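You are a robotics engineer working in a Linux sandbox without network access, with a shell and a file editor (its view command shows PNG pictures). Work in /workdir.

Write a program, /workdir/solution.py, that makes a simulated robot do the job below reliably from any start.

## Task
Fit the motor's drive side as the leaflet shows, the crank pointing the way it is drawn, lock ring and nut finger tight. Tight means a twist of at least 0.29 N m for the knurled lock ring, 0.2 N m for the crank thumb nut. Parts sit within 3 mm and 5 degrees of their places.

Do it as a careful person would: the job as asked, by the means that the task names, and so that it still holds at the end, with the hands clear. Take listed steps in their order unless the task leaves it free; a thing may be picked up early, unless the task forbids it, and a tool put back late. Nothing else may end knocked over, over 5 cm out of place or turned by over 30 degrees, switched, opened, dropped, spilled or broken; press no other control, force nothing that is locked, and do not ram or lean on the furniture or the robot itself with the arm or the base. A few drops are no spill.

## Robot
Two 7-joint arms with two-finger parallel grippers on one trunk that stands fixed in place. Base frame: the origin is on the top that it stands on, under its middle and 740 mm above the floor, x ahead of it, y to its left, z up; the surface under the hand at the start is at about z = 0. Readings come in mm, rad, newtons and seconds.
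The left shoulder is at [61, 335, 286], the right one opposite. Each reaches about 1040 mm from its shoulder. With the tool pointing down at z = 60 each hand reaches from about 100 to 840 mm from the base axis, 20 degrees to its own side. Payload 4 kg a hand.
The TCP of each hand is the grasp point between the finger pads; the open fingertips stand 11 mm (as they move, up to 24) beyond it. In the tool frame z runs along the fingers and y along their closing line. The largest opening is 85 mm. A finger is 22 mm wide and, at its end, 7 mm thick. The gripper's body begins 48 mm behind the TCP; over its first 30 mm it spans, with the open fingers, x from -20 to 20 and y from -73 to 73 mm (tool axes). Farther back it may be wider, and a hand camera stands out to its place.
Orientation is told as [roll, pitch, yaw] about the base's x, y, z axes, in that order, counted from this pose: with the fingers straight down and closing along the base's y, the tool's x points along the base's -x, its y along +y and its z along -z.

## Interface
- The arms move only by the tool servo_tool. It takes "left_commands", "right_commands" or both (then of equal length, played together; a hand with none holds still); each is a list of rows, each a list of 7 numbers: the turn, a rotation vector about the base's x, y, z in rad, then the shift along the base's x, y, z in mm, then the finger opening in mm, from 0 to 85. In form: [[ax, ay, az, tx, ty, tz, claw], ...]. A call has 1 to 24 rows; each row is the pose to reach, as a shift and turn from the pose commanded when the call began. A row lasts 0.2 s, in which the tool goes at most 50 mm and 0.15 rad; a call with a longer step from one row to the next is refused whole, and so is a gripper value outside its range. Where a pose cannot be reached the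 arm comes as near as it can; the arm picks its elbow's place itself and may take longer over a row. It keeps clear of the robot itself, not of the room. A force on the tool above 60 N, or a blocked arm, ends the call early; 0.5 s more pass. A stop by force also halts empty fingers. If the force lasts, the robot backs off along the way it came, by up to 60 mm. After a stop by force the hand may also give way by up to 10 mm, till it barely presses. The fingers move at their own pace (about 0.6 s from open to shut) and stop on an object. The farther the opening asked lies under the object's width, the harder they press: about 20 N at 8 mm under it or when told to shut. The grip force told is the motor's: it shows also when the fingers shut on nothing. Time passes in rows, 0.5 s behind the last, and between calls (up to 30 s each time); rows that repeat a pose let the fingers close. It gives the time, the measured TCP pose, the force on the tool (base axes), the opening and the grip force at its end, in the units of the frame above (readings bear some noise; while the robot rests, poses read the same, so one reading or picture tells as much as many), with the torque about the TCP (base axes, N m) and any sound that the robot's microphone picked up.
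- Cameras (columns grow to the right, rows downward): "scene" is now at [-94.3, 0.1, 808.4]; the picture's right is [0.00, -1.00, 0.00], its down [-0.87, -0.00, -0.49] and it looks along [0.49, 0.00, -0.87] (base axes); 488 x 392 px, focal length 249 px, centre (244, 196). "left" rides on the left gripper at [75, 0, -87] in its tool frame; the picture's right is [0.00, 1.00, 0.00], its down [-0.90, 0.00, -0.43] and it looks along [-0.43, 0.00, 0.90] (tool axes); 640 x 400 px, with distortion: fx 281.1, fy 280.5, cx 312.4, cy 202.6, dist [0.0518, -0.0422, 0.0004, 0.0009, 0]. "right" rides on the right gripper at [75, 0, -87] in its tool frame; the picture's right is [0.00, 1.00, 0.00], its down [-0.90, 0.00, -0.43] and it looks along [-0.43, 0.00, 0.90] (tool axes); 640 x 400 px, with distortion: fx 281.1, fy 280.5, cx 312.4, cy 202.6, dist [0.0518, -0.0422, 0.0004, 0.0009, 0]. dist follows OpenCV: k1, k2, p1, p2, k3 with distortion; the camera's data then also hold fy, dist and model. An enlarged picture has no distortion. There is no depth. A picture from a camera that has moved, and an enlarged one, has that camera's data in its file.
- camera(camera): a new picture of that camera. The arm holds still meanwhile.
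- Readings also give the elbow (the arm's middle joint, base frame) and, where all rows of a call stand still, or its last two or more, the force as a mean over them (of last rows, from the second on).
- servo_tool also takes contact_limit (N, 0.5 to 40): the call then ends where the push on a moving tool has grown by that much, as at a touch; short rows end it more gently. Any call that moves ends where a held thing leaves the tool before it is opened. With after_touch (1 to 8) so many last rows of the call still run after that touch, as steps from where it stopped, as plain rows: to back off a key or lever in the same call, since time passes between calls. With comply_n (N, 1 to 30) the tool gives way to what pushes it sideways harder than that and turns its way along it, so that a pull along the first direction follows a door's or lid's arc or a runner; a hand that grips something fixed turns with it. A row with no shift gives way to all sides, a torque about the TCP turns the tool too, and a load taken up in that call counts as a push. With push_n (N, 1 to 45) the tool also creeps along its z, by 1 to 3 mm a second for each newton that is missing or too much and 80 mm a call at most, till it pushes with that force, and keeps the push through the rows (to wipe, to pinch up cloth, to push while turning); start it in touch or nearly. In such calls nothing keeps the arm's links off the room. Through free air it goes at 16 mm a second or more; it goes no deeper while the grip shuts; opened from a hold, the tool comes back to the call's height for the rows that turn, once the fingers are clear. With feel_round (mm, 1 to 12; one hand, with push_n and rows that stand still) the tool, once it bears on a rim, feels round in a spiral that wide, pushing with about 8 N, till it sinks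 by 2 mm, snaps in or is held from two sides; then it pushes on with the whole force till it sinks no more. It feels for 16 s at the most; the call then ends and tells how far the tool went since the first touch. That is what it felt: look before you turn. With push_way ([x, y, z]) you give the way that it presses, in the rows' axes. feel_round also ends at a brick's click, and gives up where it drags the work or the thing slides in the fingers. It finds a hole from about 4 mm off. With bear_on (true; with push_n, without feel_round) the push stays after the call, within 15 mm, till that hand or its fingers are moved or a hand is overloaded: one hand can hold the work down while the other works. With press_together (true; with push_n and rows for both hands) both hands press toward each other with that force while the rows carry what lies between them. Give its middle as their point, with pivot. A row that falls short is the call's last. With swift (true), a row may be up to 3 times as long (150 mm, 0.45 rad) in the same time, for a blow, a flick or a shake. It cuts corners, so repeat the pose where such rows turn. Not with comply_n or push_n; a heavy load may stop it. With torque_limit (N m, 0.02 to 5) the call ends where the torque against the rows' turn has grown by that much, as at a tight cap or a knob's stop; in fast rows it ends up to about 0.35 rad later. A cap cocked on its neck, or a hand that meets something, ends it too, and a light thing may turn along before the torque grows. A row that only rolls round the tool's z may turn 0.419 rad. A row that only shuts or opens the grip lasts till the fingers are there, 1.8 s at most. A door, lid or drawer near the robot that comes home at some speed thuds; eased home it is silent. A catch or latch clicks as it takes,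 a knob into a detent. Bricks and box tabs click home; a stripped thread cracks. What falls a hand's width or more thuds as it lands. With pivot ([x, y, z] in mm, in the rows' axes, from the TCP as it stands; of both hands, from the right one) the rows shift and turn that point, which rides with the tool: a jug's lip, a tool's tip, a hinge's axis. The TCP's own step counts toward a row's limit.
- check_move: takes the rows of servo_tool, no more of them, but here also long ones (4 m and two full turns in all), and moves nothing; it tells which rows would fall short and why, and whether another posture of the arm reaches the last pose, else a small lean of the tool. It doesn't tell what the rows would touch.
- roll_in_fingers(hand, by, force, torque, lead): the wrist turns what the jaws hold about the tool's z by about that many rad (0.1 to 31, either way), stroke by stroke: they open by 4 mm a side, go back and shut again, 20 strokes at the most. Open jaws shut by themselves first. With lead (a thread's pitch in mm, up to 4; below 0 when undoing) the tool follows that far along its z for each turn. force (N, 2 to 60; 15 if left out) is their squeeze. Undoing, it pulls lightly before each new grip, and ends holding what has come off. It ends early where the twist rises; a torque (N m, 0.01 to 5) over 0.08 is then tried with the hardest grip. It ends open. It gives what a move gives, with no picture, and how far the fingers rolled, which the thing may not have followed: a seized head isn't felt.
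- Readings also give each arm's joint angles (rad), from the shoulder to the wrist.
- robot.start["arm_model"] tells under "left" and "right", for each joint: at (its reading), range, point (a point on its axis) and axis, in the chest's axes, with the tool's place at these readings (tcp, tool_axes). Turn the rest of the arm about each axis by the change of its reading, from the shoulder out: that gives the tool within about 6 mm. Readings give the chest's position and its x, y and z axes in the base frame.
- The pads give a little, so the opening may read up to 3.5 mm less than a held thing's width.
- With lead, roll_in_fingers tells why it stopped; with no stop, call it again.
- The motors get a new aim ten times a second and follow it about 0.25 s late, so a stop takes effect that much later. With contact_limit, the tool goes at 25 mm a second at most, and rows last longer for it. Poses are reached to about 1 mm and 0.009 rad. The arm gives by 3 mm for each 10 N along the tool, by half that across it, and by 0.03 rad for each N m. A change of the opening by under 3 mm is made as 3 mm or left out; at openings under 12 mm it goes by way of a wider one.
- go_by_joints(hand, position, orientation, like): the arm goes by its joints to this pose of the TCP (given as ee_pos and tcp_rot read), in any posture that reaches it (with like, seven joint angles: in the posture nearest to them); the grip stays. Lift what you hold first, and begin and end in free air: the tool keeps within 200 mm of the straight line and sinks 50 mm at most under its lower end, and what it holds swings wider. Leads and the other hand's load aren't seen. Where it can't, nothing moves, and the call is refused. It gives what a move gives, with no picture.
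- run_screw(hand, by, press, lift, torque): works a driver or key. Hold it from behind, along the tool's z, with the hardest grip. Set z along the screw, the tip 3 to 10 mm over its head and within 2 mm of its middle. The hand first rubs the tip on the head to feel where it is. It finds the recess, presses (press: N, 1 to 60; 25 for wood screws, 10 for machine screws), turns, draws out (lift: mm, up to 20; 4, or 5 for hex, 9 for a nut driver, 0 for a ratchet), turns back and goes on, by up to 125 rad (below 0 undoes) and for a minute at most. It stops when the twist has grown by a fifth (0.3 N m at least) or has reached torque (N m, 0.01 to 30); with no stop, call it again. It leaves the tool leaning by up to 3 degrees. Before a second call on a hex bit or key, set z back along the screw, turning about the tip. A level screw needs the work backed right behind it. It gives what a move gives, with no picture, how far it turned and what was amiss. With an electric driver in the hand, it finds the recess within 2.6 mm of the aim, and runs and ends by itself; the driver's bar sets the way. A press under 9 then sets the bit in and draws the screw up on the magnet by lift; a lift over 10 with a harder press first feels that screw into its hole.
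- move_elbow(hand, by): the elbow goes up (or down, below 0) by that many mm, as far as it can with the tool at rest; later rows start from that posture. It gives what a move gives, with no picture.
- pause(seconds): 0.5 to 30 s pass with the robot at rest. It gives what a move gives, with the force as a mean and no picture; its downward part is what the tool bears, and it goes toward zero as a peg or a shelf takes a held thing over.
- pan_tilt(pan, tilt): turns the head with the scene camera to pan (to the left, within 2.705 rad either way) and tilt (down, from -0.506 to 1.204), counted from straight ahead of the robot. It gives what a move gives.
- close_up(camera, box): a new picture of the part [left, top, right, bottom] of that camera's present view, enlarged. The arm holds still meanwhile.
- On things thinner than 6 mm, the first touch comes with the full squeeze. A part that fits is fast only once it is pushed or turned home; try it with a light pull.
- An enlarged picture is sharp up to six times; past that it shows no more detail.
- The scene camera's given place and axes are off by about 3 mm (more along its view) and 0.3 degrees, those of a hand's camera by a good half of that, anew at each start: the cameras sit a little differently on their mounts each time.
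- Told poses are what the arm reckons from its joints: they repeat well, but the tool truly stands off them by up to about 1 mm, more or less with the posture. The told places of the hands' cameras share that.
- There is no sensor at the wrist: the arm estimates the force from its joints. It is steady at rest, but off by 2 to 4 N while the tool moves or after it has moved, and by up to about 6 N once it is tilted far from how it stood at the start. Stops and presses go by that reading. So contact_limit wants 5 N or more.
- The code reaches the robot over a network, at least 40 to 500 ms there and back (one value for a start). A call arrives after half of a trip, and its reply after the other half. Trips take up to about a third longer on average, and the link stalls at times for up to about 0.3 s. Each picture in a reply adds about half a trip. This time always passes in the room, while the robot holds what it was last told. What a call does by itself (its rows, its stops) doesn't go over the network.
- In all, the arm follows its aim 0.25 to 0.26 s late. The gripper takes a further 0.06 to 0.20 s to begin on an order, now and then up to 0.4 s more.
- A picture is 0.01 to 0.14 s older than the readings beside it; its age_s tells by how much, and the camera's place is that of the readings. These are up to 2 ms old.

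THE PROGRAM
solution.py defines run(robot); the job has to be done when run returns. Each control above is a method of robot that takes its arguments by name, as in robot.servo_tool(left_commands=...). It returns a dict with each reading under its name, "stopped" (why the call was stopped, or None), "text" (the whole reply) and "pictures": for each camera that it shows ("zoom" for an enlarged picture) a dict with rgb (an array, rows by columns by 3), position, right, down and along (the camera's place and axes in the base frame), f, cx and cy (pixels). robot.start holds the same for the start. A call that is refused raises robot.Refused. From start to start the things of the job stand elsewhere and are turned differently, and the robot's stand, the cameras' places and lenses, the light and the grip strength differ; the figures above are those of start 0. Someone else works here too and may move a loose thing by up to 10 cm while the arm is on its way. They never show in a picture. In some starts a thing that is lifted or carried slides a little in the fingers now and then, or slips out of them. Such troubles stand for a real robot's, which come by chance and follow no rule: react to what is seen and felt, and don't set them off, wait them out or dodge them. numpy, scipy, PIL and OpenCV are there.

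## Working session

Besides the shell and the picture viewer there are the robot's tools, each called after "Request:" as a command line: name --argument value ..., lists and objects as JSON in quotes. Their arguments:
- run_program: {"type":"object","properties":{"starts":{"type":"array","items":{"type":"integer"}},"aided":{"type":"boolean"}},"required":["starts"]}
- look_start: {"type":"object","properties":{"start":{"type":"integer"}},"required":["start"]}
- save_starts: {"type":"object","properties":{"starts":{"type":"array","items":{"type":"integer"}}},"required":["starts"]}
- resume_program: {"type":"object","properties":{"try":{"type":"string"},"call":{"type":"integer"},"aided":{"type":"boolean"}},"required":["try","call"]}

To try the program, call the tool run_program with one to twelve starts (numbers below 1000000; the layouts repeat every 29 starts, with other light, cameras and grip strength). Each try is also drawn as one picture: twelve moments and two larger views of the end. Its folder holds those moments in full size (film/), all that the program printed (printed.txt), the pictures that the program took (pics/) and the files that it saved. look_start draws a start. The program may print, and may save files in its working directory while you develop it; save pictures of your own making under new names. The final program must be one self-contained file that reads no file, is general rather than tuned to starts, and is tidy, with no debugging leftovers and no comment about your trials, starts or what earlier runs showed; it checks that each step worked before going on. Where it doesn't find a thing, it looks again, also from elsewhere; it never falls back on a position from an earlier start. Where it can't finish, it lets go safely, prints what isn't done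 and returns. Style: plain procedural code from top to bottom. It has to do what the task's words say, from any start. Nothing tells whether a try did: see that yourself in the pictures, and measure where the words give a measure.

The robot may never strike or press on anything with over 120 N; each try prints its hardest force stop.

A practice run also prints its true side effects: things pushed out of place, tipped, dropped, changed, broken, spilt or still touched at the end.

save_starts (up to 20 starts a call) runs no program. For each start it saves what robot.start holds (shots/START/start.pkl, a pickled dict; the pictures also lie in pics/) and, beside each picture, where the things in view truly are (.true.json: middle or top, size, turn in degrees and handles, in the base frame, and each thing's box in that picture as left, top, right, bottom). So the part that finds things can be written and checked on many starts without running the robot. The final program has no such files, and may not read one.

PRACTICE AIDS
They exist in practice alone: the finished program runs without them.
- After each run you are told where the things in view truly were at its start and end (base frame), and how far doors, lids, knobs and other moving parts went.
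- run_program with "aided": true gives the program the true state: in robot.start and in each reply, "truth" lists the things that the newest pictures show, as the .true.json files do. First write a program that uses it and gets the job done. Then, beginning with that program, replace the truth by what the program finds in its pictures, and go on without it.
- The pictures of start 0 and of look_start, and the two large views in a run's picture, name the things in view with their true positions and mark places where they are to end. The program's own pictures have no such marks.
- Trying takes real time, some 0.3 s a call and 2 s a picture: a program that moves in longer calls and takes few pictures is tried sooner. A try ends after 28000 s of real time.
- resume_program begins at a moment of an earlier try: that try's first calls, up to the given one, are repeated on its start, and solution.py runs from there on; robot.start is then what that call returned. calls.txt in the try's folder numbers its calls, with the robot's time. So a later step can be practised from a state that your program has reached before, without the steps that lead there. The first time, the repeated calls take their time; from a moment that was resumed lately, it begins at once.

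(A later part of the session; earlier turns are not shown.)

```bash
cd /workdir; sed -n 860,1250p solution.py
```

```text
    part = PARTS[name]
    ways = np.arange(24) * np.pi / 24 if part["tilt"] and name == now["last taken"] else ()
    return [shift(z=part["radius"] - part["height"] / 2) @ turn(z=way) @ turn(y=np.pi / 2) for way in ways]


def sweep(view, model, poses, heed, blur):
    """Slide poses, given about the origin, over all of a view from above."""
    counts = np.ceil((view["high"] - view["low"])[:2] / (0.3 * view["position"][2])).astype(int)
    cell = (view["high"] - view["low"])[:2] / counts
    found = []
    for index in np.ndindex(*counts):
        x, y = view["low"][:2] + cell * (np.array(index) + 0.5)
        (left, top), (right, bottom) = np.maximum(project(view, [[x + cell[0] / 2, y + cell[1] / 2, poses[0][2, 3]],
                                                                 [x - cell[0] / 2, y - cell[1] / 2, poses[0][2, 3]]]), 0).astype(int)
        if heed[top:bottom, left:right].any():
            found += slide(view, model, [shift(x, y) @ pose for pose in poses], cell.max() / 2, blur, heed[..., None])[:4]
    return sorted(found, key=lambda pair: -pair[0])


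def is_new(name, pose):
    """Whether a find is neither another known thing nor at a place that close looks have shown to be empty."""
    others = [now["spindle"]] + [place for other, place in now["places"].items() if other != name]
    return (min(np.linalg.norm((pose - other)[:2, 3]) for other in others) > 15
            and sum(other == name and gap(pose, place) < 15 for other, place in now["empty places"]) < 2)


def search(name, turns, views, height, blocks):
    """The likeliest pose of a part at about this height and beside these obstacles, and how well it fits the views."""
    poses = [shift(z=height + PARTS[name]["height"] / 2) @ posture @ shift(*-middle_of(name)) for posture in turns]
    best = None, 0.0
    for view in views:
        coloured = cv2.morphologyEx(has_tint(name, tints(view)).astype(np.uint8), cv2.MORPH_OPEN, np.ones((2, 2)))
        heed = cv2.dilate(coloured & uncovered(view, blocks), np.ones((7, 7)))
        for _, pose in sweep(view, SHAPES[name], poses, heed, 1.3 if PARTS[name]["tilt"] else 1.8)[:6]:
            pose, share = refine([view["source"]], SHAPES[name], pose, [6, 6, 4, 0.1, 0.1, 0.1], (2.5, 2, 1.5, 1, 0.7, 0.5))
            if share > best[1] and is_new(name, pose) and right_colour(view["source"], name, pose):
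                best = pose, share
    return best


def search_round_motor(name, pictures):
    """The likeliest pose of a disc that has fallen and leans on the motor or hangs on its top, and how well it fits."""
    radius, model, doubt = PARTS[name]["radius"], SHAPES[name], [8, 8, 8, 0.1, 0.1, 0.1]
    rests = [(85 + 0.75 * radius * np.cos(tilt), BOARD_TOP + radius * np.sin(tilt), tilt) for tilt in np.arange(0.3, 1.35, 0.08)]
    rests += [(45, PLATE_TOP + rise, tilt) for rise in (0, 14, 28, 42, 56) for tilt in np.arange(0.1, 0.8, 0.12)]
    poses = [now["spindle"] @ shift(-20) @ turn(z=way) @ shift(out, 0, z) @ turn(y=tilt)
             for out, z, tilt in rests for way in np.linspace(0, 2 * np.pi, int(60 * np.sin(tilt)), False)]
    best = None, 0.0
    for picture in pictures:
        for _, pose in slide(picture, model, poses, 65, 2.2)[:6]:
            pose = refine([picture], model, pose, doubt, (4, 3, 2.5, 2, 1.5, 1))[0]
            pose, share = match(picture, model, [pose @ spin for spin in postures(name)], 6, doubt, 3)
            in_view = len(seen_edges(picture, model, pose)[0]) > len(model["points"]) / 2
            if share > best[1] and in_view and is_new(name, pose) and right_colour(picture, name, pose):
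                best = pose, share
    return best


def find_motor():
    """Find the spindle with the head's camera; its x is the way that the crank is to point."""
    poses = [turn(z=yaw) for yaw in np.radians(np.arange(0, 360, 6))]
    for pan in (None, 0.0, 0.5, -0.5):
        if pan is not None:
            now["lenses"]["scene"] = call("pan_tilt", pan=pan, tilt=1.0)["pictures"]["scene"]
        view = from_above(look("scene", drum((380, 500 * (pan or 0)), 340, PLATE_TOP, PLATE_TOP)), PLATE_TOP)
        for _, pose in sweep(view, SHAPES["motor"], poses, view["within"], 3.0)[:3]:
            pose = shift(*pose[:2, 3]) @ turn(z=yaw_of(pose))
            picture = look("scene", drum(pose[:2, 3], 130, PLATE_TOP, STUD_TOP))
            pose, share = match(picture, SHAPES["motor"], [pose @ turn(z=yaw) for yaw in np.radians(np.arange(-8, 9, 2))],
                                25, [5, 5, 1, 0.002, 0.002, 0.05])
            if share > 0.35:
                now["spindle"] = shift(*pose[:2, 3]) @ turn(z=yaw_of(pose))
                return
    raise Trouble("the motor is not to be seen")


def calibrate(hand):
    """Look at the spindle from two opposite sides: the mean is its place, half the difference the camera's error."""
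    now["camera error"][hand] = np.zeros(3)
    bearing = to_polar(hand, shift(*now["spindle"][:2, 3]) @ DOWN)[1]
    seen = []
    for side in np.array([1, -1]) * (np.sign(present_polar(hand)[3]) or 1):
        first_way([(0, hand, shift(*now["spindle"][:2, 3], OVER_SPINDLE) @ turn(z=bearing - side * np.pi / 2) @ DOWN)])
        picture = look(hand, drum(now["spindle"][:2, 3], 55, PLATE_TOP, STUD_TOP))
        pose = now["spindle"]
        for reach in (16, 4):
            pose, share = match(picture, SHAPES["motor"], [pose @ shift(z=z) for z in (0, -3, 3)], reach, [5, 5, 5, 0.002, 0.002, 0.03])
        if share < 0.3:
            raise Trouble("the %s hand does not see the spindle" % hand)
        seen.append(pose)
    place = (seen[0][:2, 3] + seen[1][:2, 3]) / 2
    now["camera error"][hand] = tool(hand)[:3, :3].T @ [*(place - seen[1][:2, 3]), -(seen[0][2, 3] + seen[1][2, 3]) / 2]
    now["camera error"]["scene"][:2] += place - now["spindle"][:2, 3]
    now["spindle"] = now["spindle by"][hand] = shift(*place) @ turn(z=yaw_of(seen[0]) + wrap(yaw_of(seen[1]) - yaw_of(seen[0])) / 2)


def look_down(hand, height):
    """Two pictures of what lies under a hand at this height."""
    depth = tool(hand)[2, 3] - height
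    return [look(hand, apply(tool(hand), drum((10, side * 0.4 * depth), 0.55 * depth, depth, depth))) for side in (-1, 1)]


def outlooks():
    """Sets of pictures, and whether they are of the motor's top: from the head, then from the hands at more and more places."""
    spindle_x, spindle_y = now["spindle"][:2, 3]
    for hand in HANDS:
        park(hand)
    yield [look("scene", drum((275, spindle_y + 25 + side * 240), 260, 0, 20)) for side in (-1, 1)], False
    for hand in HANDS:
        yield look_down(hand, 0), False
    for x, aside, yaw in ((spindle_x, 0, 1), (300, 200, -1), (280, 380, 1), (450, 200, 1), (230, 30, 1), (450, 380, -1)):
        for hand in HANDS:
            pose = shift(x, spindle_y + SIDE[hand] * aside, 330) @ turn(z=yaw * SIDE[hand] * np.pi / 2) @ DOWN
            try:
                first_way([(strain(hand, pose), hand, pose)])
            except Trouble:
                continue
            yield look_down(hand, 0 if aside else PLATE_TOP), not aside


def survey(wanted):
    """Find where the loose parts lie now. Look on until the wanted ones are found, later also on top of other things."""
    missing = [name for name in FINDING_ORDER if name not in now["fitted"]]
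    known, now["places"] = now["places"], {}
    for count, (pictures, on_motor) in enumerate(outlooks()):
        height = PLATE_TOP + 20 * ("chainring" in now["fitted"]) if on_motor else BOARD_TOP / 2
        views = [from_above(picture, height + BOARD_TOP / 2) for picture in pictures]
        for name in [name for name in missing if name in wanted or count < 3]:
            blocks = blocks_but(name) if count < 3 else [] if on_motor else motor_blocks() + room_blocks()
            pose, share = search(name, postures(name) + edge_postures(name) * (count > 2), views, height, blocks)
            if share > (0.45 if count > 2 else 0.33 if name == "spacer" else 0.38):
                middle = apply(pose, middle_of(name))
                if not on_motor:
                    middle[2] = ground(apply(pose, outline_of(name))).max() + middle_of(name)[2]
                now["places"][name] = shift(*middle) @ turn(z=0 if PARTS[name]["tilt"] else yaw_of(pose)) @ shift(*-middle_of(name))
            elif count > 2 and name in SPOKED and name == now["last taken"]:
                pose, share = search_round_motor(name, pictures)
                if share > 0.44:
                    now["places"][name] = pose
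        missing = [name for name in missing if name not in now["places"]]
        if not set(missing) & set(wanted):
            break
    now["places"].update({name: known[name] for name in missing if name in known})


def upside_down(picture, name, pose):
    """Whether the nut shows the boss that belongs under it, or the crank lacks the lettering of its upper face."""
    if name == "nut":
        return refine([picture], post(8.2, 13.7, 17.6), pose, [0.5, 0.5, 1, 0.01, 0.01, 0.01], (0.7, 0.5, 0.35, 0.25))[1] > 0.33
    if name == "crank":
        along, across = np.meshgrid(np.arange(56, 104, 0.25), np.arange(-3, 3.1, 0.5))
        strip = sample(picture["rgb"], project(picture, apply(pose, np.dstack([along, across, np.full_like(along, 16)]))))
        shade = np.log(strip.mean((0, 2)) + 10)[None]
        return np.median(np.abs(cv2.GaussianBlur(shade, (0, 0), 2) - cv2.GaussianBlur(shade, (0, 0), 8))[0, 40:-40]) < 0.012
    return False


def ring_pose(picture, name, near, margin):
    """Fit a ring near a pose: flat if that will do, else tipped, else on its edge. Seen edgeways it would fit any line."""
    model, middle, own = SHAPES[name], shift(*apply(near, middle_of(name))), shift(*-middle_of(name))
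    to_eye = picture["position"] - middle[:3, 3]
    tipped = [shift(z=z) @ middle @ posture @ own for z in (0, 12) for posture in postures(name)
              if posture[:3, 2] @ to_eye > 0.15 * np.linalg.norm(to_eye)]
    flat = match(picture, model, [shift(z=z) @ middle @ own for z in (0, -5, 5, 11, 18)], margin, [5, 5, 5, 0.01, 0.01, 0.01])
    tilted = match(picture, model, [near] + tipped, margin, [5, 5, 5, 0.15, 0.15, 0.15])
    pose, share = tilted if tilted[1] > 1.35 * flat[1] else flat
    if share < 0.45 and edge_postures(name):
        standing = match(picture, model, [middle @ posture @ own for posture in edge_postures(name)], margin, [5, 5, 5, 0.1, 0.1, 0.1])
        pose, share = standing if standing[1] > 0.45 else (pose, share)
    centre = apply(pose, middle_of(name))
    level = ground(centre) + PARTS[name]["radius"]
    if on_edge(pose) and abs(centre[2] - level) < 12:
        pose = shift(*on_level(picture, project(picture, centre), level) - centre) @ pose
    return shift(*pose[:3, 3]) @ turn(*swing_to(pose[:3, 2])), share


def sight(hand, name, pose, margin):
    """A close look at a part that should lie near this pose; gives its true pose."""
    picture = look(hand, apply(pose, outline_of(name, margin)))
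    if PARTS[name]["tilt"]:
        pose, share = ring_pose(picture, name, pose, margin)
    else:
        turns = [turn(z=yaw) @ turn(slant, pitch) for yaw in np.radians([0, -2, 2, -4, 4])
                 for pitch in (0, -0.07, 0.07, -0.16, 0.16) for slant in (0, -0.16, 0.16)]
        about = pose @ shift(*middle_of(name))
        pose, share = match(picture, SHAPES[name], [about @ each @ shift(*-middle_of(name)) for each in turns], margin,
                            [5, 5, 6, 0.06, 0.06, 0.06])
    if share < 0.33 or not right_colour(picture, name, pose):
        now["empty places"].append((name, now["places"].pop(name)))
        survey([name])
        raise Trouble("the %s is not where it was" % name)
    ends = apply(pose, [[0, 0, 0], [PARTS[name].get("length", 0), 0, 0]])
    inside = distances(ends.mean(0), [board_block()])[0][0]
    level = BOARD_TOP * (inside < 0 if abs(inside) > 8 else ends[:, 2].mean() > BOARD_TOP / 2)
    if tilt_of(pose) < 0.03 and np.abs(ends[:, 2] - level).max() < (7 if name == "nut" else 4):
        flat = shift(*on_level(picture, project(picture, pose[:3, 3]), level)) @ turn(z=yaw_of(pose))
        pose = refine([picture], SHAPES[name], flat, [3, 3, 0.01, 1e-4, 1e-4, 1e-4 if PARTS[name]["tilt"] else 0.03])[0]
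    now["places"][name] = pose
    now["upside down"] = upside_down(picture, name, pose)
    return pose


# ---------------------------------------------------------------- taking and setting down

def feel_to(hand, pose, limit=7.0):
    """Go straight to a pose, but stop at a touch; tells how far short the tool stayed."""
    poses = line(tool(hand), pose, max(10.0, gap(tool(hand), pose) / 22)) + [pose]
    servo(hand, poses, contact_limit=limit)
    return gap(tool(hand), pose)


def arrives(hand, pose):
    """Whether the tool gets to a pose by feel. It tries twice, since the arm's own motion can feel like a touch."""
    return any(feel_to(hand, pose) < 3.5 for _ in range(2))


def round_width(name):
    """The width of a part in the fingers while it is not squashed."""
    return 2 * PARTS[name]["radius"] if name == "seal" else PARTS[name]["width"]


def grips(hand, name):
    return now[hand + "_grasp_force"] > 2.2 and now[hand + "_opening"] > PARTS[name]["width"] - 5


def still_held(hand):
    name = now["held"][hand][0]
    if not grips(hand, name):
        raise Trouble("the %s slipped out" % name)


def squeezed_seal(hand):
    """The seal gives in the grip; it springs round again once it is on the spindle."""
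    return now["held"][hand][0] == "seal" and now[hand + "_opening"] < 48


def let_go(hand, opening, rise):
    set_claw(hand, opening)
    now["held"][hand] = None
    move(hand, shift(z=rise) @ tool(hand))


def hover(name, pose):
    """Bring a hand to where it can look at a part on its way to the best grip."""
    now["claw"] = {hand: PARTS[name]["opening"] for hand in HANDS}
    choices = [(cost, hand, grip @ shift(z=-LOOK_BACK)) for cost, hand, grip in grip_choices(name, pose)]
    hand, back = first_way(choices, lambda back: line(back, back @ shift(z=LOOK_BACK)))
    return hand, back @ shift(z=LOOK_BACK)


def take(name):
    """Grip a part and lift it; tells with which hand."""
    hand, _ = hover(name, now["places"][name])
    seen = sight(hand, name, now["places"][name], 25)
    for _ in range(3):
        planned = seen
        hand, grip = hover(name, planned)
        if on_edge(planned):
            break
        follow(hand, line(tool(hand), grip @ shift(z=-45)) + [grip @ shift(z=-45)])
        seen = sight(hand, name, planned, 10)
        if gap(seen, planned) < 4 and angle_gap(seen, planned) < 0.1:
            break
    if angle_gap(seen, planned) > 0.5:
        raise Trouble("the %s does not lie still" % name)
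    grip = seen @ np.linalg.inv(planned) @ grip
    now["failed grips"].append((hand, grip))
    move(hand, grip @ shift(z=-25))
    if not arrives(hand, grip):
        raise Trouble("the fingers met something beside the %s" % name)
    hold = np.linalg.inv(tool(hand)) @ seen
    set_claw(hand, PARTS[name]["width"] - 11)
    if not grips(hand, name) or now[hand + "_opening"] > round_width(name) + 6:
        set_claw(hand, PARTS[name]["opening"])
        raise Trouble("the fingers did not get the %s" % name)
    if hold[2, 2] > 0:
        hold = hold @ shift(z=PARTS[name]["height"]) @ turn(x=np.pi)
    now["held"][hand], now["last taken"] = (name, hold), name
    now["failed grips"].pop()
    del now["places"][name]
    move(hand, shift(z=50 if sits_square(hand) else 20) @ tool(hand), 15)
    return hand


def check_hold(hand):
    """See how the part really sits in the fingers: they keep it centred, but it may slide or tip between them."""
    still_held(hand)
    if squeezed_seal(hand):
        return
    name, hold = now["held"][hand]
    pads, inside = tool(hand) @ shift(z=18), shift(z=-18) @ hold
    model = placed(inside, SHAPES[name])
    picture = look(hand, apply(tool(hand) @ hold, outline_of(name, 8)))
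    picture["screens"] = placed(now["spindle"], SHAPES["motor"])["solids"]
    kept = max((refine([picture], model, pose, [1, 1, 2.5, 0.01, 0.02, 0.02], prior=pads)
                for _, pose in slide(picture, model, [pads, shift(z=-4) @ pads], 3)), key=lambda fit: fit[1], default=(pads, 0))
    moved = match(picture, model, [shift(z=z) @ pads @ turn(y=pitch) for pitch in np.linspace(-0.3, 0.3, 13) for z in (0, -4, 4, 8)],
                  9, [3, 3, 3, 0.015, 0.04, 0.04])
    pose, share = moved if moved[1] > 1.1 * kept[1] else kept
    if share < 0.3:
        raise Trouble("the %s is not to be seen in the fingers" % name)
    now["held"][hand] = name, np.linalg.inv(tool(hand)) @ pose @ inside


def sits_square(hand):
    name, hold = now["held"][hand]
    if name == "crank" and not (hold[0, 0] < 0 and 52 < hold[0, 3] < 92):
        return False
    return tilt_of(hold) < (0.05 if name in THREADS else 0.15 if name == "crank" else 0.1)


def set_down(hand):
    """Lay the held part on a free spot from which it can be taken squarely; from a slight tilt it settles by itself."""
    name, hold = now["held"][hand]
    blocks, outline = blocks_but(name), swept_hand(PARTS[name]["opening"])
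    lean = swing_to(-np.linalg.inv(hold)[:3, 2])
    posture = turn(*-lean * max(0.0, 1 - 0.6 / max(np.linalg.norm(lean), 0.6)))
    posture = shift(z=-apply(posture, outline_of(name))[:, 2].min()) @ posture
    choices = []
    for x in np.arange(130, 520, 30):
        for y in now["spindle"][1, 3] + np.arange(-450, 451, 30):
            for yaw in np.arange(8) * np.pi / 4:
                place = shift(x, y) @ turn(z=yaw)
                foot = apply(place, outline_of(name, 16))[::2]
                outlying = (np.abs(foot[:, :2] - [330, now["spindle"][1, 3]]) > [270, 490]).any()
                room = distances(foot.reshape(-1, 12, 3).mean(1), blocks)[0].min() - PARTS[name]["radius"]
                if outlying or np.ptp(ground(foot)) > 0 or room < 24:
                    continue
                place[2, 3] = ground(foot)[0]
                pose, again = place @ posture @ np.linalg.inv(hold), grip_pose(name, place, grip_spots(name)[0][0], 0.0)[0]
                cost = strain(hand, pose) + min(strain(each, again) for each in HANDS) + gap(pose, tool(hand)) / 6
                if cost < np.inf:
                    cost += crowding(apply(pose, outline), blocks) + crowding(apply(again, outline), blocks)
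                    choices.append((cost + 10 * angle_gap(pose, tool(hand)), hand, shift(z=20) @ pose))
    _, above = first_way(choices, lambda above: line(above, shift(z=-20) @ above))
    feel_to(hand, shift(z=-23) @ above, 6)
    pose = tool(hand) @ hold
    now["places"][name] = shift(*pose[:2, 3], ground(pose[:3, 3])) @ turn(z=0 if PARTS[name]["tilt"] else yaw_of(pose))
    let_go(hand, PARTS[name]["opening"], 50)


def reach_across_to(hand, pose):
    """Bring a hand to a level pose that points at the other side; gives the upright pose from which it tilted."""
    upright = shift(*apply(pose, [0, 0, -140]) - [0, 0, 80]) @ turn(x=SIDE[hand] * np.pi / 2) @ shift(*-pose[:3, 3]) @ pose
    way = way_to(hand, upright)
    if not way:
        raise Trouble("the %s hand cannot reach across" % hand)
    follow(hand, way)
    tip_to(hand, pose)
    return upright


def turn_over(giver):
    """Pass the held part to the other hand, which takes it from the opposite side; tells which hand that is."""
    name, hold = now["held"][giver]
    taker, part = OTHER[giver], PARTS[name]
    offer = shift(400, now["spindle"][1, 3] + 30, 440) @ turn(x=-SIDE[giver] * np.pi / 2) @ turn(z=-SIDE[giver] * 1.45) @ DOWN
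    beside = shift(np.sign(hold[0, 3] - 66) * 29) if name == "crank" else turn(z=SIDE[taker] * np.pi / 2)
    through = part["height"] + 4 * (name == "nut")
    grip = offer @ shift(z=2 * hold[2, 3] - through) @ turn(x=np.pi) @ beside
    now["claw"][taker] = part["opening"] + 4
    park(taker)
    uprights = {giver: reach_across_to(giver, offer), taker: reach_across_to(taker, grip @ shift(z=-90))}
    if grips(giver, name) and arrives(taker, grip):
        set_claw(taker, part["width"] - 11)
    leaver = giver if grips(taker, name) else taker
    if leaver == giver:
        now["held"][taker] = name, np.linalg.inv(tool(taker)) @ tool(giver) @ hold @ shift(z=through) @ turn(x=np.pi)
    set_claw(leaver, part["opening"] + 4)
    now["held"][leaver] = None
    move(leaver, tool(leaver) @ shift(z=-90), 15)
    for hand in (leaver, OTHER[leaver]):
        tip_to(hand, uprights[hand])
    if leaver == taker:
        raise Trouble("the %s hand did not get the %s" % (taker, name))
    return taker


# ---------------------------------------------------------------- fitting

def seat_of(hand, name):
    return now["spindle by"][hand] @ shift(z=PARTS[name]["seat"])


def present(hand):
    """Carry the held part to just over the stud; gives its pose there, turned to suit the spindle."""
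    name, hold = now["held"][hand]
    turns = 1 if name == "crank" else 6 if name in SPOKED else 24
    over = now["spindle by"][hand] @ shift(z=STUD_TOP + 12)
    goals = [over @ turn(z=2 * np.pi * k / turns) for k in range(turns)]
    choices = [(strain(hand, goal @ np.linalg.inv(hold)), hand, goal @ np.linalg.inv(hold)) for goal in goals]
```

```bash
cd /workdir; sed -n 1250,1700p solution.py
```

```text
    choices = [(strain(hand, goal @ np.linalg.inv(hold)), hand, goal @ np.linalg.inv(hold)) for goal in goals]
    _, pose = first_way(choices, lambda pose: line(pose, shift(z=-70) @ pose))
    return pose @ hold


def spring_seal(hand, goal):
    """Ease the squeeze and pass the seal down over the stud bit by bit, so that it springs round slowly."""
    aim = shift(z=-goal[2, 3]) @ goal @ np.linalg.inv(now["held"][hand][1])
    set_claw(hand, PARTS["seal"]["width"] - 2)
    for depth in np.arange(1, 24, 2):
        feel_to(hand, shift(z=STUD_TOP - depth) @ aim)
        still_held(hand)
        if now[hand + "_opening"] > 50:
            return check_hold(hand)
    raise Trouble("the seal has not sprung round")


def lower(hand, goal):
    """Slide the held part down the spindle, as far as the stud lets the hand go, and feel about where it catches."""
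    name, hold = now["held"][hand]
    part = PARTS[name]
    nudges = [shift()] + [shift(size * np.cos(way), size * np.sin(way)) @ turn(z=0 if part["tilt"] else 0.025 * np.cos(3 * way))
                          for size in (1.0, 2.0) for way in np.arange(6) * np.pi / 3]
    nudge, rise, push = shift(), 0, 7
    while nudges and push < 30:
        aim = shift(z=-goal[2, 3]) @ goal @ nudge @ np.linalg.inv(hold)
        end = max(part["seat"] - 1, LOWEST_OVER_STUD - aim[2, 3])
        move(hand, shift(z=(tool(hand) @ hold)[2, 3] + rise) @ aim)
        feel_to(hand, shift(z=end) @ aim, push)
        check_hold(hand)
        hold, rise = now["held"][hand][1], 3
        pose = tool(hand) @ hold
        if pose[2, 3] > part["entry"] - 2 or tilt_of(pose) > 0.09:
            nudge = nudges.pop(0)
        elif name in THREADS or pose[2, 3] < end + 3.5:
            return
        else:
            push += 8
    if not nudges:
        raise Trouble("the %s does not go onto the spindle" % name)


def twist_part(hand, name, by, twist, force=60):
    """Turn a threaded part in the fingers; tells how far they rolled and whether the wrist felt this twist."""
    reply = call("roll_in_fingers", hand=hand, by=float(by), force=force, torque=twist, lead=THREADS[name]["pitch"])
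    now["held"][hand], now["claw"][hand] = None, PARTS[name]["opening"]
    return reply["fingers rolled"], "rose to the torque" in (reply["stopped"] or "")


def screw_down(hand, name):
    """Run a threaded part down and tighten it well beyond what is asked; weak fingers slip, and get there by more strokes."""
    grip, hold = tool(hand), now["held"][hand][1]
    twist, per_mm = THREADS[name]["twist"], 2 * np.pi / THREADS[name]["pitch"]
    travel = max((grip @ hold)[2, 3] - PARTS[name]["seat"], 0) * per_mm
    beyond = travel + 14 + 2 * np.clip(30 - now[hand + "_grasp_force"], 0, 10)
    total, stops = 0.0, 0
    for _ in range(18):
        rolled, felt = twist_part(hand, name, np.clip(travel - total + 4, 5, 31), twist + 0.2 * (total < beyond),
                                  20 if total < travel - 3 else 60)
        total, stops = total + rolled, stops + felt
        if felt and stops >= (2 if total < beyond + 10 else 1):
            return
        place = shift(*now["spindle by"][hand][:2, 3], grip[2, 3] - min(total, travel) / per_mm)
        feel_to(hand, place @ turn(z=yaw_of(tool(hand) @ DOWN)) @ DOWN)
    raise Trouble("the %s does not get tight" % name)


def look_on_spindle(name):
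    """Bring an open hand over the spindle; gives the hand and its picture of where a part would be."""
    now["claw"] = dict.fromkeys(HANDS, 85.0)
    views = [(hand, now["spindle by"][hand] @ shift(z=OVER_SPINDLE + 10) @ spot @ DOWN)
             for hand in HANDS for spot, cost in grip_spots(name) if cost == 0]
    hand, _ = first_way([(strain(hand, pose) + gap(pose, tool(hand)) / 10, hand, pose) for hand, pose in views])
    set_claw(hand, 85)
    spindle = now["spindle by"][hand]
    picture = look(hand, np.vstack([apply(spindle @ shift(z=z), outline_of(name, 6)) for z in (PARTS[name]["seat"], STUD_TOP - 10)]))
    picture["screens"] = placed(spindle, SHAPES["motor"])["solids"]
    return hand, picture


def hanging_poses(name):
    """How a part may hang on the spindle, in the spindle's frame."""
    part = PARTS[name]
    turns = postures(name)
    if name == "crank":
        turns = [turn(z=yaw) @ turn(y=droop) for yaw in np.radians(np.arange(-9, 10, 3))
                 for droop in (0, 0.07, 0.15, 0.25, 0.35, 0.5, 0.62)]
    elif part["tilt"]:
        turns = [np.eye(4)] + [turn(z=way) @ shift(0.6 * part["radius"] * tilt ** 2) @ turn(y=tilt) @ turn(z=-way)
                               for tilt in (0.15, 0.3, 0.45, 0.6, 0.75) for way in np.linspace(0, 2 * np.pi, int(40 * tilt), False)]
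    return [shift(z=z + part["height"] / 2) @ each @ shift(z=-part["height"] / 2)
            for z in np.arange(part["seat"], STUD_TOP + 3, 6) for each in turns if z > part["entry"] - 16 or tilt_of(each) < 0.2]


def pose_on_spindle(hand, name, picture):
    """The pose of a part on the spindle, or None if it is not there."""
    spin = 0.001 if PARTS[name]["tilt"] else 0.03
    pose, share = refine([picture], SHAPES[name], seat_of(hand, name), [0.5, 0.5, 2, 0.01, 0.06 if name == "crank" else 0.01, spin])
    poses = [now["spindle by"][hand] @ each for each in hanging_poses(name)]
    fits = [(pose, 1.25 * share)] + [refine([picture], SHAPES[name], each, [2, 2, 3, 0.08, 0.08, spin])
                                     for _, each in slide(picture, SHAPES[name], poses, 4)[:16]]
    fits = [fit for fit in fits if fit[0][2, 3] > PARTS[name]["seat"] - 5 and right_colour(picture, name, fit[0])]
    pose, share = max(fits, key=lambda fit: fit[1], default=(None, 0.0))
    return pose if share > 0.45 else None


def is_home(hand, name, pose):
    """The first three parts need only lie well down the hexagon: the guard presses them home."""
    seat = seat_of(hand, name)
    if name in ("seal", "spacer", "chainring"):
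        return pose[2, 3] - seat[2, 3] < 12
    turned = 0 if PARTS[name]["tilt"] else abs(wrap(yaw_of(pose) - yaw_of(seat), 2 * np.pi if name == "crank" else np.pi / 3))
    return pose[2, 3] - seat[2, 3] < 3 and tilt_of(pose) < (0.11 if name == "crank" else 0.07) and turned < 0.08


def take_again(hand, name, pose):
    """Grip a part that hangs on the spindle at the ends of the line about which it is tipped, and set it level.

    Gives its pose then, turned to suit the spindle.
    """
    part, spindle = PARTS[name], now["spindle by"][hand]
    width = round_width(name)
    middle, choices = shift(*apply(pose, middle_of(name))), []
    for spot in [spot for spot, cost in grip_spots(name) if cost == 0]:
        for upright in (0, 0.5, 1) if part["tilt"] else (0,):
            grip = (middle @ turn(*-upright * swing_to(pose[:3, 2])) @ np.linalg.inv(middle)
                    @ pose @ spot @ shift(z=part["tips"] + tip_reach(width)) @ DOWN)
            grip[2, 3] = max(grip[2, 3], LOWEST_OVER_STUD)
            choices.append((strain(hand, grip) + 500 * abs(pose[2, :3] @ spot[:3, 1]) + 10 * upright, hand, shift(z=80) @ grip))
    now["claw"][hand] = width + 16
    _, above = first_way(choices, lambda above: line(above, shift(z=-80) @ above))
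    if not arrives(hand, shift(z=-80) @ above):
        raise Trouble("the fingers met something beside the %s" % name)
    now["held"][hand] = name, np.linalg.inv(tool(hand)) @ pose
    set_claw(hand, width - 11)
    if abs(now[hand + "_opening"] - width) > 5:
        now["held"][hand] = None
        raise Trouble("the fingers did not get the %s" % name)
    check_hold(hand)
    hold = now["held"][hand][1]
    pose = tool(hand) @ hold
    period = 2 * np.pi if name == "crank" else np.pi / 3 if name in SPOKED else 0.01
    screwed_on = name in THREADS and tilt_of(pose) < 0.1
    goal = (shift(*spindle[:2, 3], pose[2, 3] if screwed_on else max(pose[2, 3], part["entry"] + 3))
            @ turn(z=yaw_of(pose) - wrap(yaw_of(pose) - yaw_of(spindle), period)))
    if not screwed_on:
        servo(hand, [step @ np.linalg.inv(hold) for step in line(pose, goal, 2.0) + [goal]][-24:], contact_limit=15)
        check_hold(hand)
    return goal


def put_on(hand, goal):
    """Lower the held part to its seat, screw it down if it has a thread, and let go."""
    name = now["held"][hand][0]
    if squeezed_seal(hand):
        spring_seal(hand, goal)
    lower(hand, goal)
    width = now[hand + "_opening"]
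    if name in THREADS:
        screw_down(hand, name)
    let_go(hand, width + 14, OVER_SPINDLE + 10 - tool(hand)[2, 3])


def fetch(name):
    """Get a loose part square and right way up into a hand, by way of a free spot if it lies awkwardly."""
    for _ in range(4):
        if name not in now["places"]:
            survey([name])
        if name not in now["places"]:
            raise Trouble("the %s is not to be seen" % name)
        hand = take(name)
        if sits_square(hand):
            check_hold(hand)
        if sits_square(hand):
            if not now["upside down"]:
                return hand
            hand = turn_over(hand)
        set_down(hand)
    raise Trouble("the %s does not sit square in the fingers" % name)


def get_clear(hand):
    """Lift the hand and lay down what it still holds: on a free spot, or else where it is."""
    if now["held"][hand] and not grips(hand, now["held"][hand][0]):
        now["held"][hand] = None
    if not now["held"][hand] and now[hand + "_grasp_force"] > 2.2:
        set_claw(hand, min(now[hand + "_opening"] + 14, 85))
    over_motor = np.linalg.norm(tool(hand)[:2, 3] - now["spindle"][:2, 3]) < 120
    above = shift(z=max(0.0, (OVER_SPINDLE + 10 if over_motor else 110) - tool(hand)[2, 3])) @ tool(hand)
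    if gap(above, tool(hand)) > 1 and feel_to(hand, above, 20) > 10:
        let_go(hand, min(now[hand + "_opening"] + 14, 85), above[2, 3] - tool(hand)[2, 3])
    if now["held"][hand]:
        try:
            set_down(hand)
        except Trouble:
            height = tool(hand)[2, 3]
            if now["held"][hand] and grips(hand, now["held"][hand][0]):
                feel_to(hand, shift(z=-height) @ tool(hand))
            let_go(hand, min(now[hand + "_opening"] + 14, 85), height - tool(hand)[2, 3])
    if abs(elbow_aside(hand)) > 140:
        park(hand)


def install(name):
    """Put a part in its seat. After any trouble, look where it has got to and go on from there."""
    tight = name not in THREADS
    for _ in range(14):
        try:
            for hand in HANDS:
                get_clear(hand)
            pose = None
            if name not in now["places"]:
                hand, picture = look_on_spindle(name)
                pose = pose_on_spindle(hand, name, picture)
            if pose is None:
                hand = fetch(name)
                goal = present(hand)
                check_hold(hand)
            elif tight and is_home(hand, name, pose):
                return
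            else:
                goal = take_again(hand, name, pose)
            put_on(hand, goal)
            tight = True
        except Trouble as trouble:
            print("Trying again, as", trouble)
    raise Trouble("the %s is not in its seat" % name)


def crank_turn():
    """How far the crank under the nut is turned from the way it should point; gives the hand that looked, too."""
    hand, picture = look_on_spindle("crank")
    picture["screens"] += placed(seat_of(hand, "nut"), SHAPES["nut"])["solids"]
    fits = [refine([picture], SHAPES["crank"], seat_of(hand, "crank") @ turn(z=yaw), [0.3, 0.3, 1, 0.005, 0.005, 0.02])
            for yaw in np.radians(np.arange(-5, 5.1, 0.7))]
    pose, share = max(fits, key=lambda fit: fit[1])
    if share < 0.3:
        raise Trouble("the crank is not to be seen under the nut")
    return hand, wrap(yaw_of(pose) - yaw_of(seat_of(hand, "crank")))


def reach_down(hand, poses, opening):
    """Bring the open fingers down to one of these poses on the motor."""
    now["claw"][hand] = opening
    _, above = first_way([(strain(hand, pose), hand, shift(z=45) @ pose) for pose in poses])
    if not arrives(hand, shift(z=-45) @ above):
        raise Trouble("the fingers met something on the motor")


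def centre_crank():
    """The nut drags the crank to the end of its play: push it back to the middle, and tighten the nut again.

    It is done once the nut has held the twist, or the fingers have slipped on it three times.
    """
    nut, pushes, felt = PARTS["nut"], 0, True
    for tries in range(8):
        hand, turned = crank_turn()
        if abs(turned) > (0.024 if pushes else 0.014):
            pushes += 1
            middle = seat_of(hand, "crank") @ turn(z=-np.sign(turned) * 0.008 * min(pushes, 3))
            reach_down(hand, [middle @ shift(110, 0, 3 + tip_reach(24)) @ turn(z=yaw) @ DOWN for yaw in (0, np.pi)], 50.0)
            set_claw(hand, 12)
            let_go(hand, 50, 55)
        elif felt or tries >= 3:
            return
        reach_down(hand, [seat_of(hand, "nut") @ spot @ shift(z=nut["tips"] + tip_reach(nut["width"])) @ DOWN
                          for spot, _ in grip_spots("nut")], nut["opening"])
        now["held"][hand] = "nut", np.linalg.inv(tool(hand)) @ seat_of(hand, "nut")
        _, felt = twist_part(hand, "nut", 3, THREADS["nut"]["twist"])
        let_go(hand, nut["opening"], 45)
    raise Trouble("the crank is not centred under a tight nut")


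def insist(step, *arguments):
    """Do a step, and after trouble get the hands clear and do it again."""
    for _ in range(2):
        try:
            return step(*arguments)
        except Trouble as trouble:
            print("Trying again, as", trouble)
            for hand in HANDS:
                get_clear(hand)
    return step(*arguments)


def run(robot):
    now.update(robot.start, robot=robot, lenses=dict(robot.start["pictures"]), fitted=[], places={})
    now.update({"claw": dict.fromkeys(HANDS, 85.0), "held": dict.fromkeys(HANDS), "failed grips": [], "empty places": [],
                "start tools": {hand: tool(hand) for hand in HANDS}, "spindle by": {}, "last taken": None,
                "camera error": {camera: np.zeros(3) for camera in now["lenses"]}})
    try:
        find_motor()
        for hand in HANDS:
            raise_elbow(hand)
        for hand in HANDS:
            insist(calibrate, hand)
        insist(survey, PARTS)
        for name in PARTS:
            install(name)
            now["fitted"].append(name)
        insist(centre_crank)
        print("The drive side is fitted and finger tight.")
    except Trouble as trouble:
        left = [name for name in PARTS if name not in now["fitted"]]
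        print("Stopped, as %s. Not done: %s." % (trouble, ", ".join(left) or "the last check of crank and nut"))
    for hand in HANDS if "spindle" in now else ():
        try:
            get_clear(hand)
            park(hand)
        except Trouble as trouble:
            print("The %s hand is not out of the way, as %s." % (hand, trouble))
```

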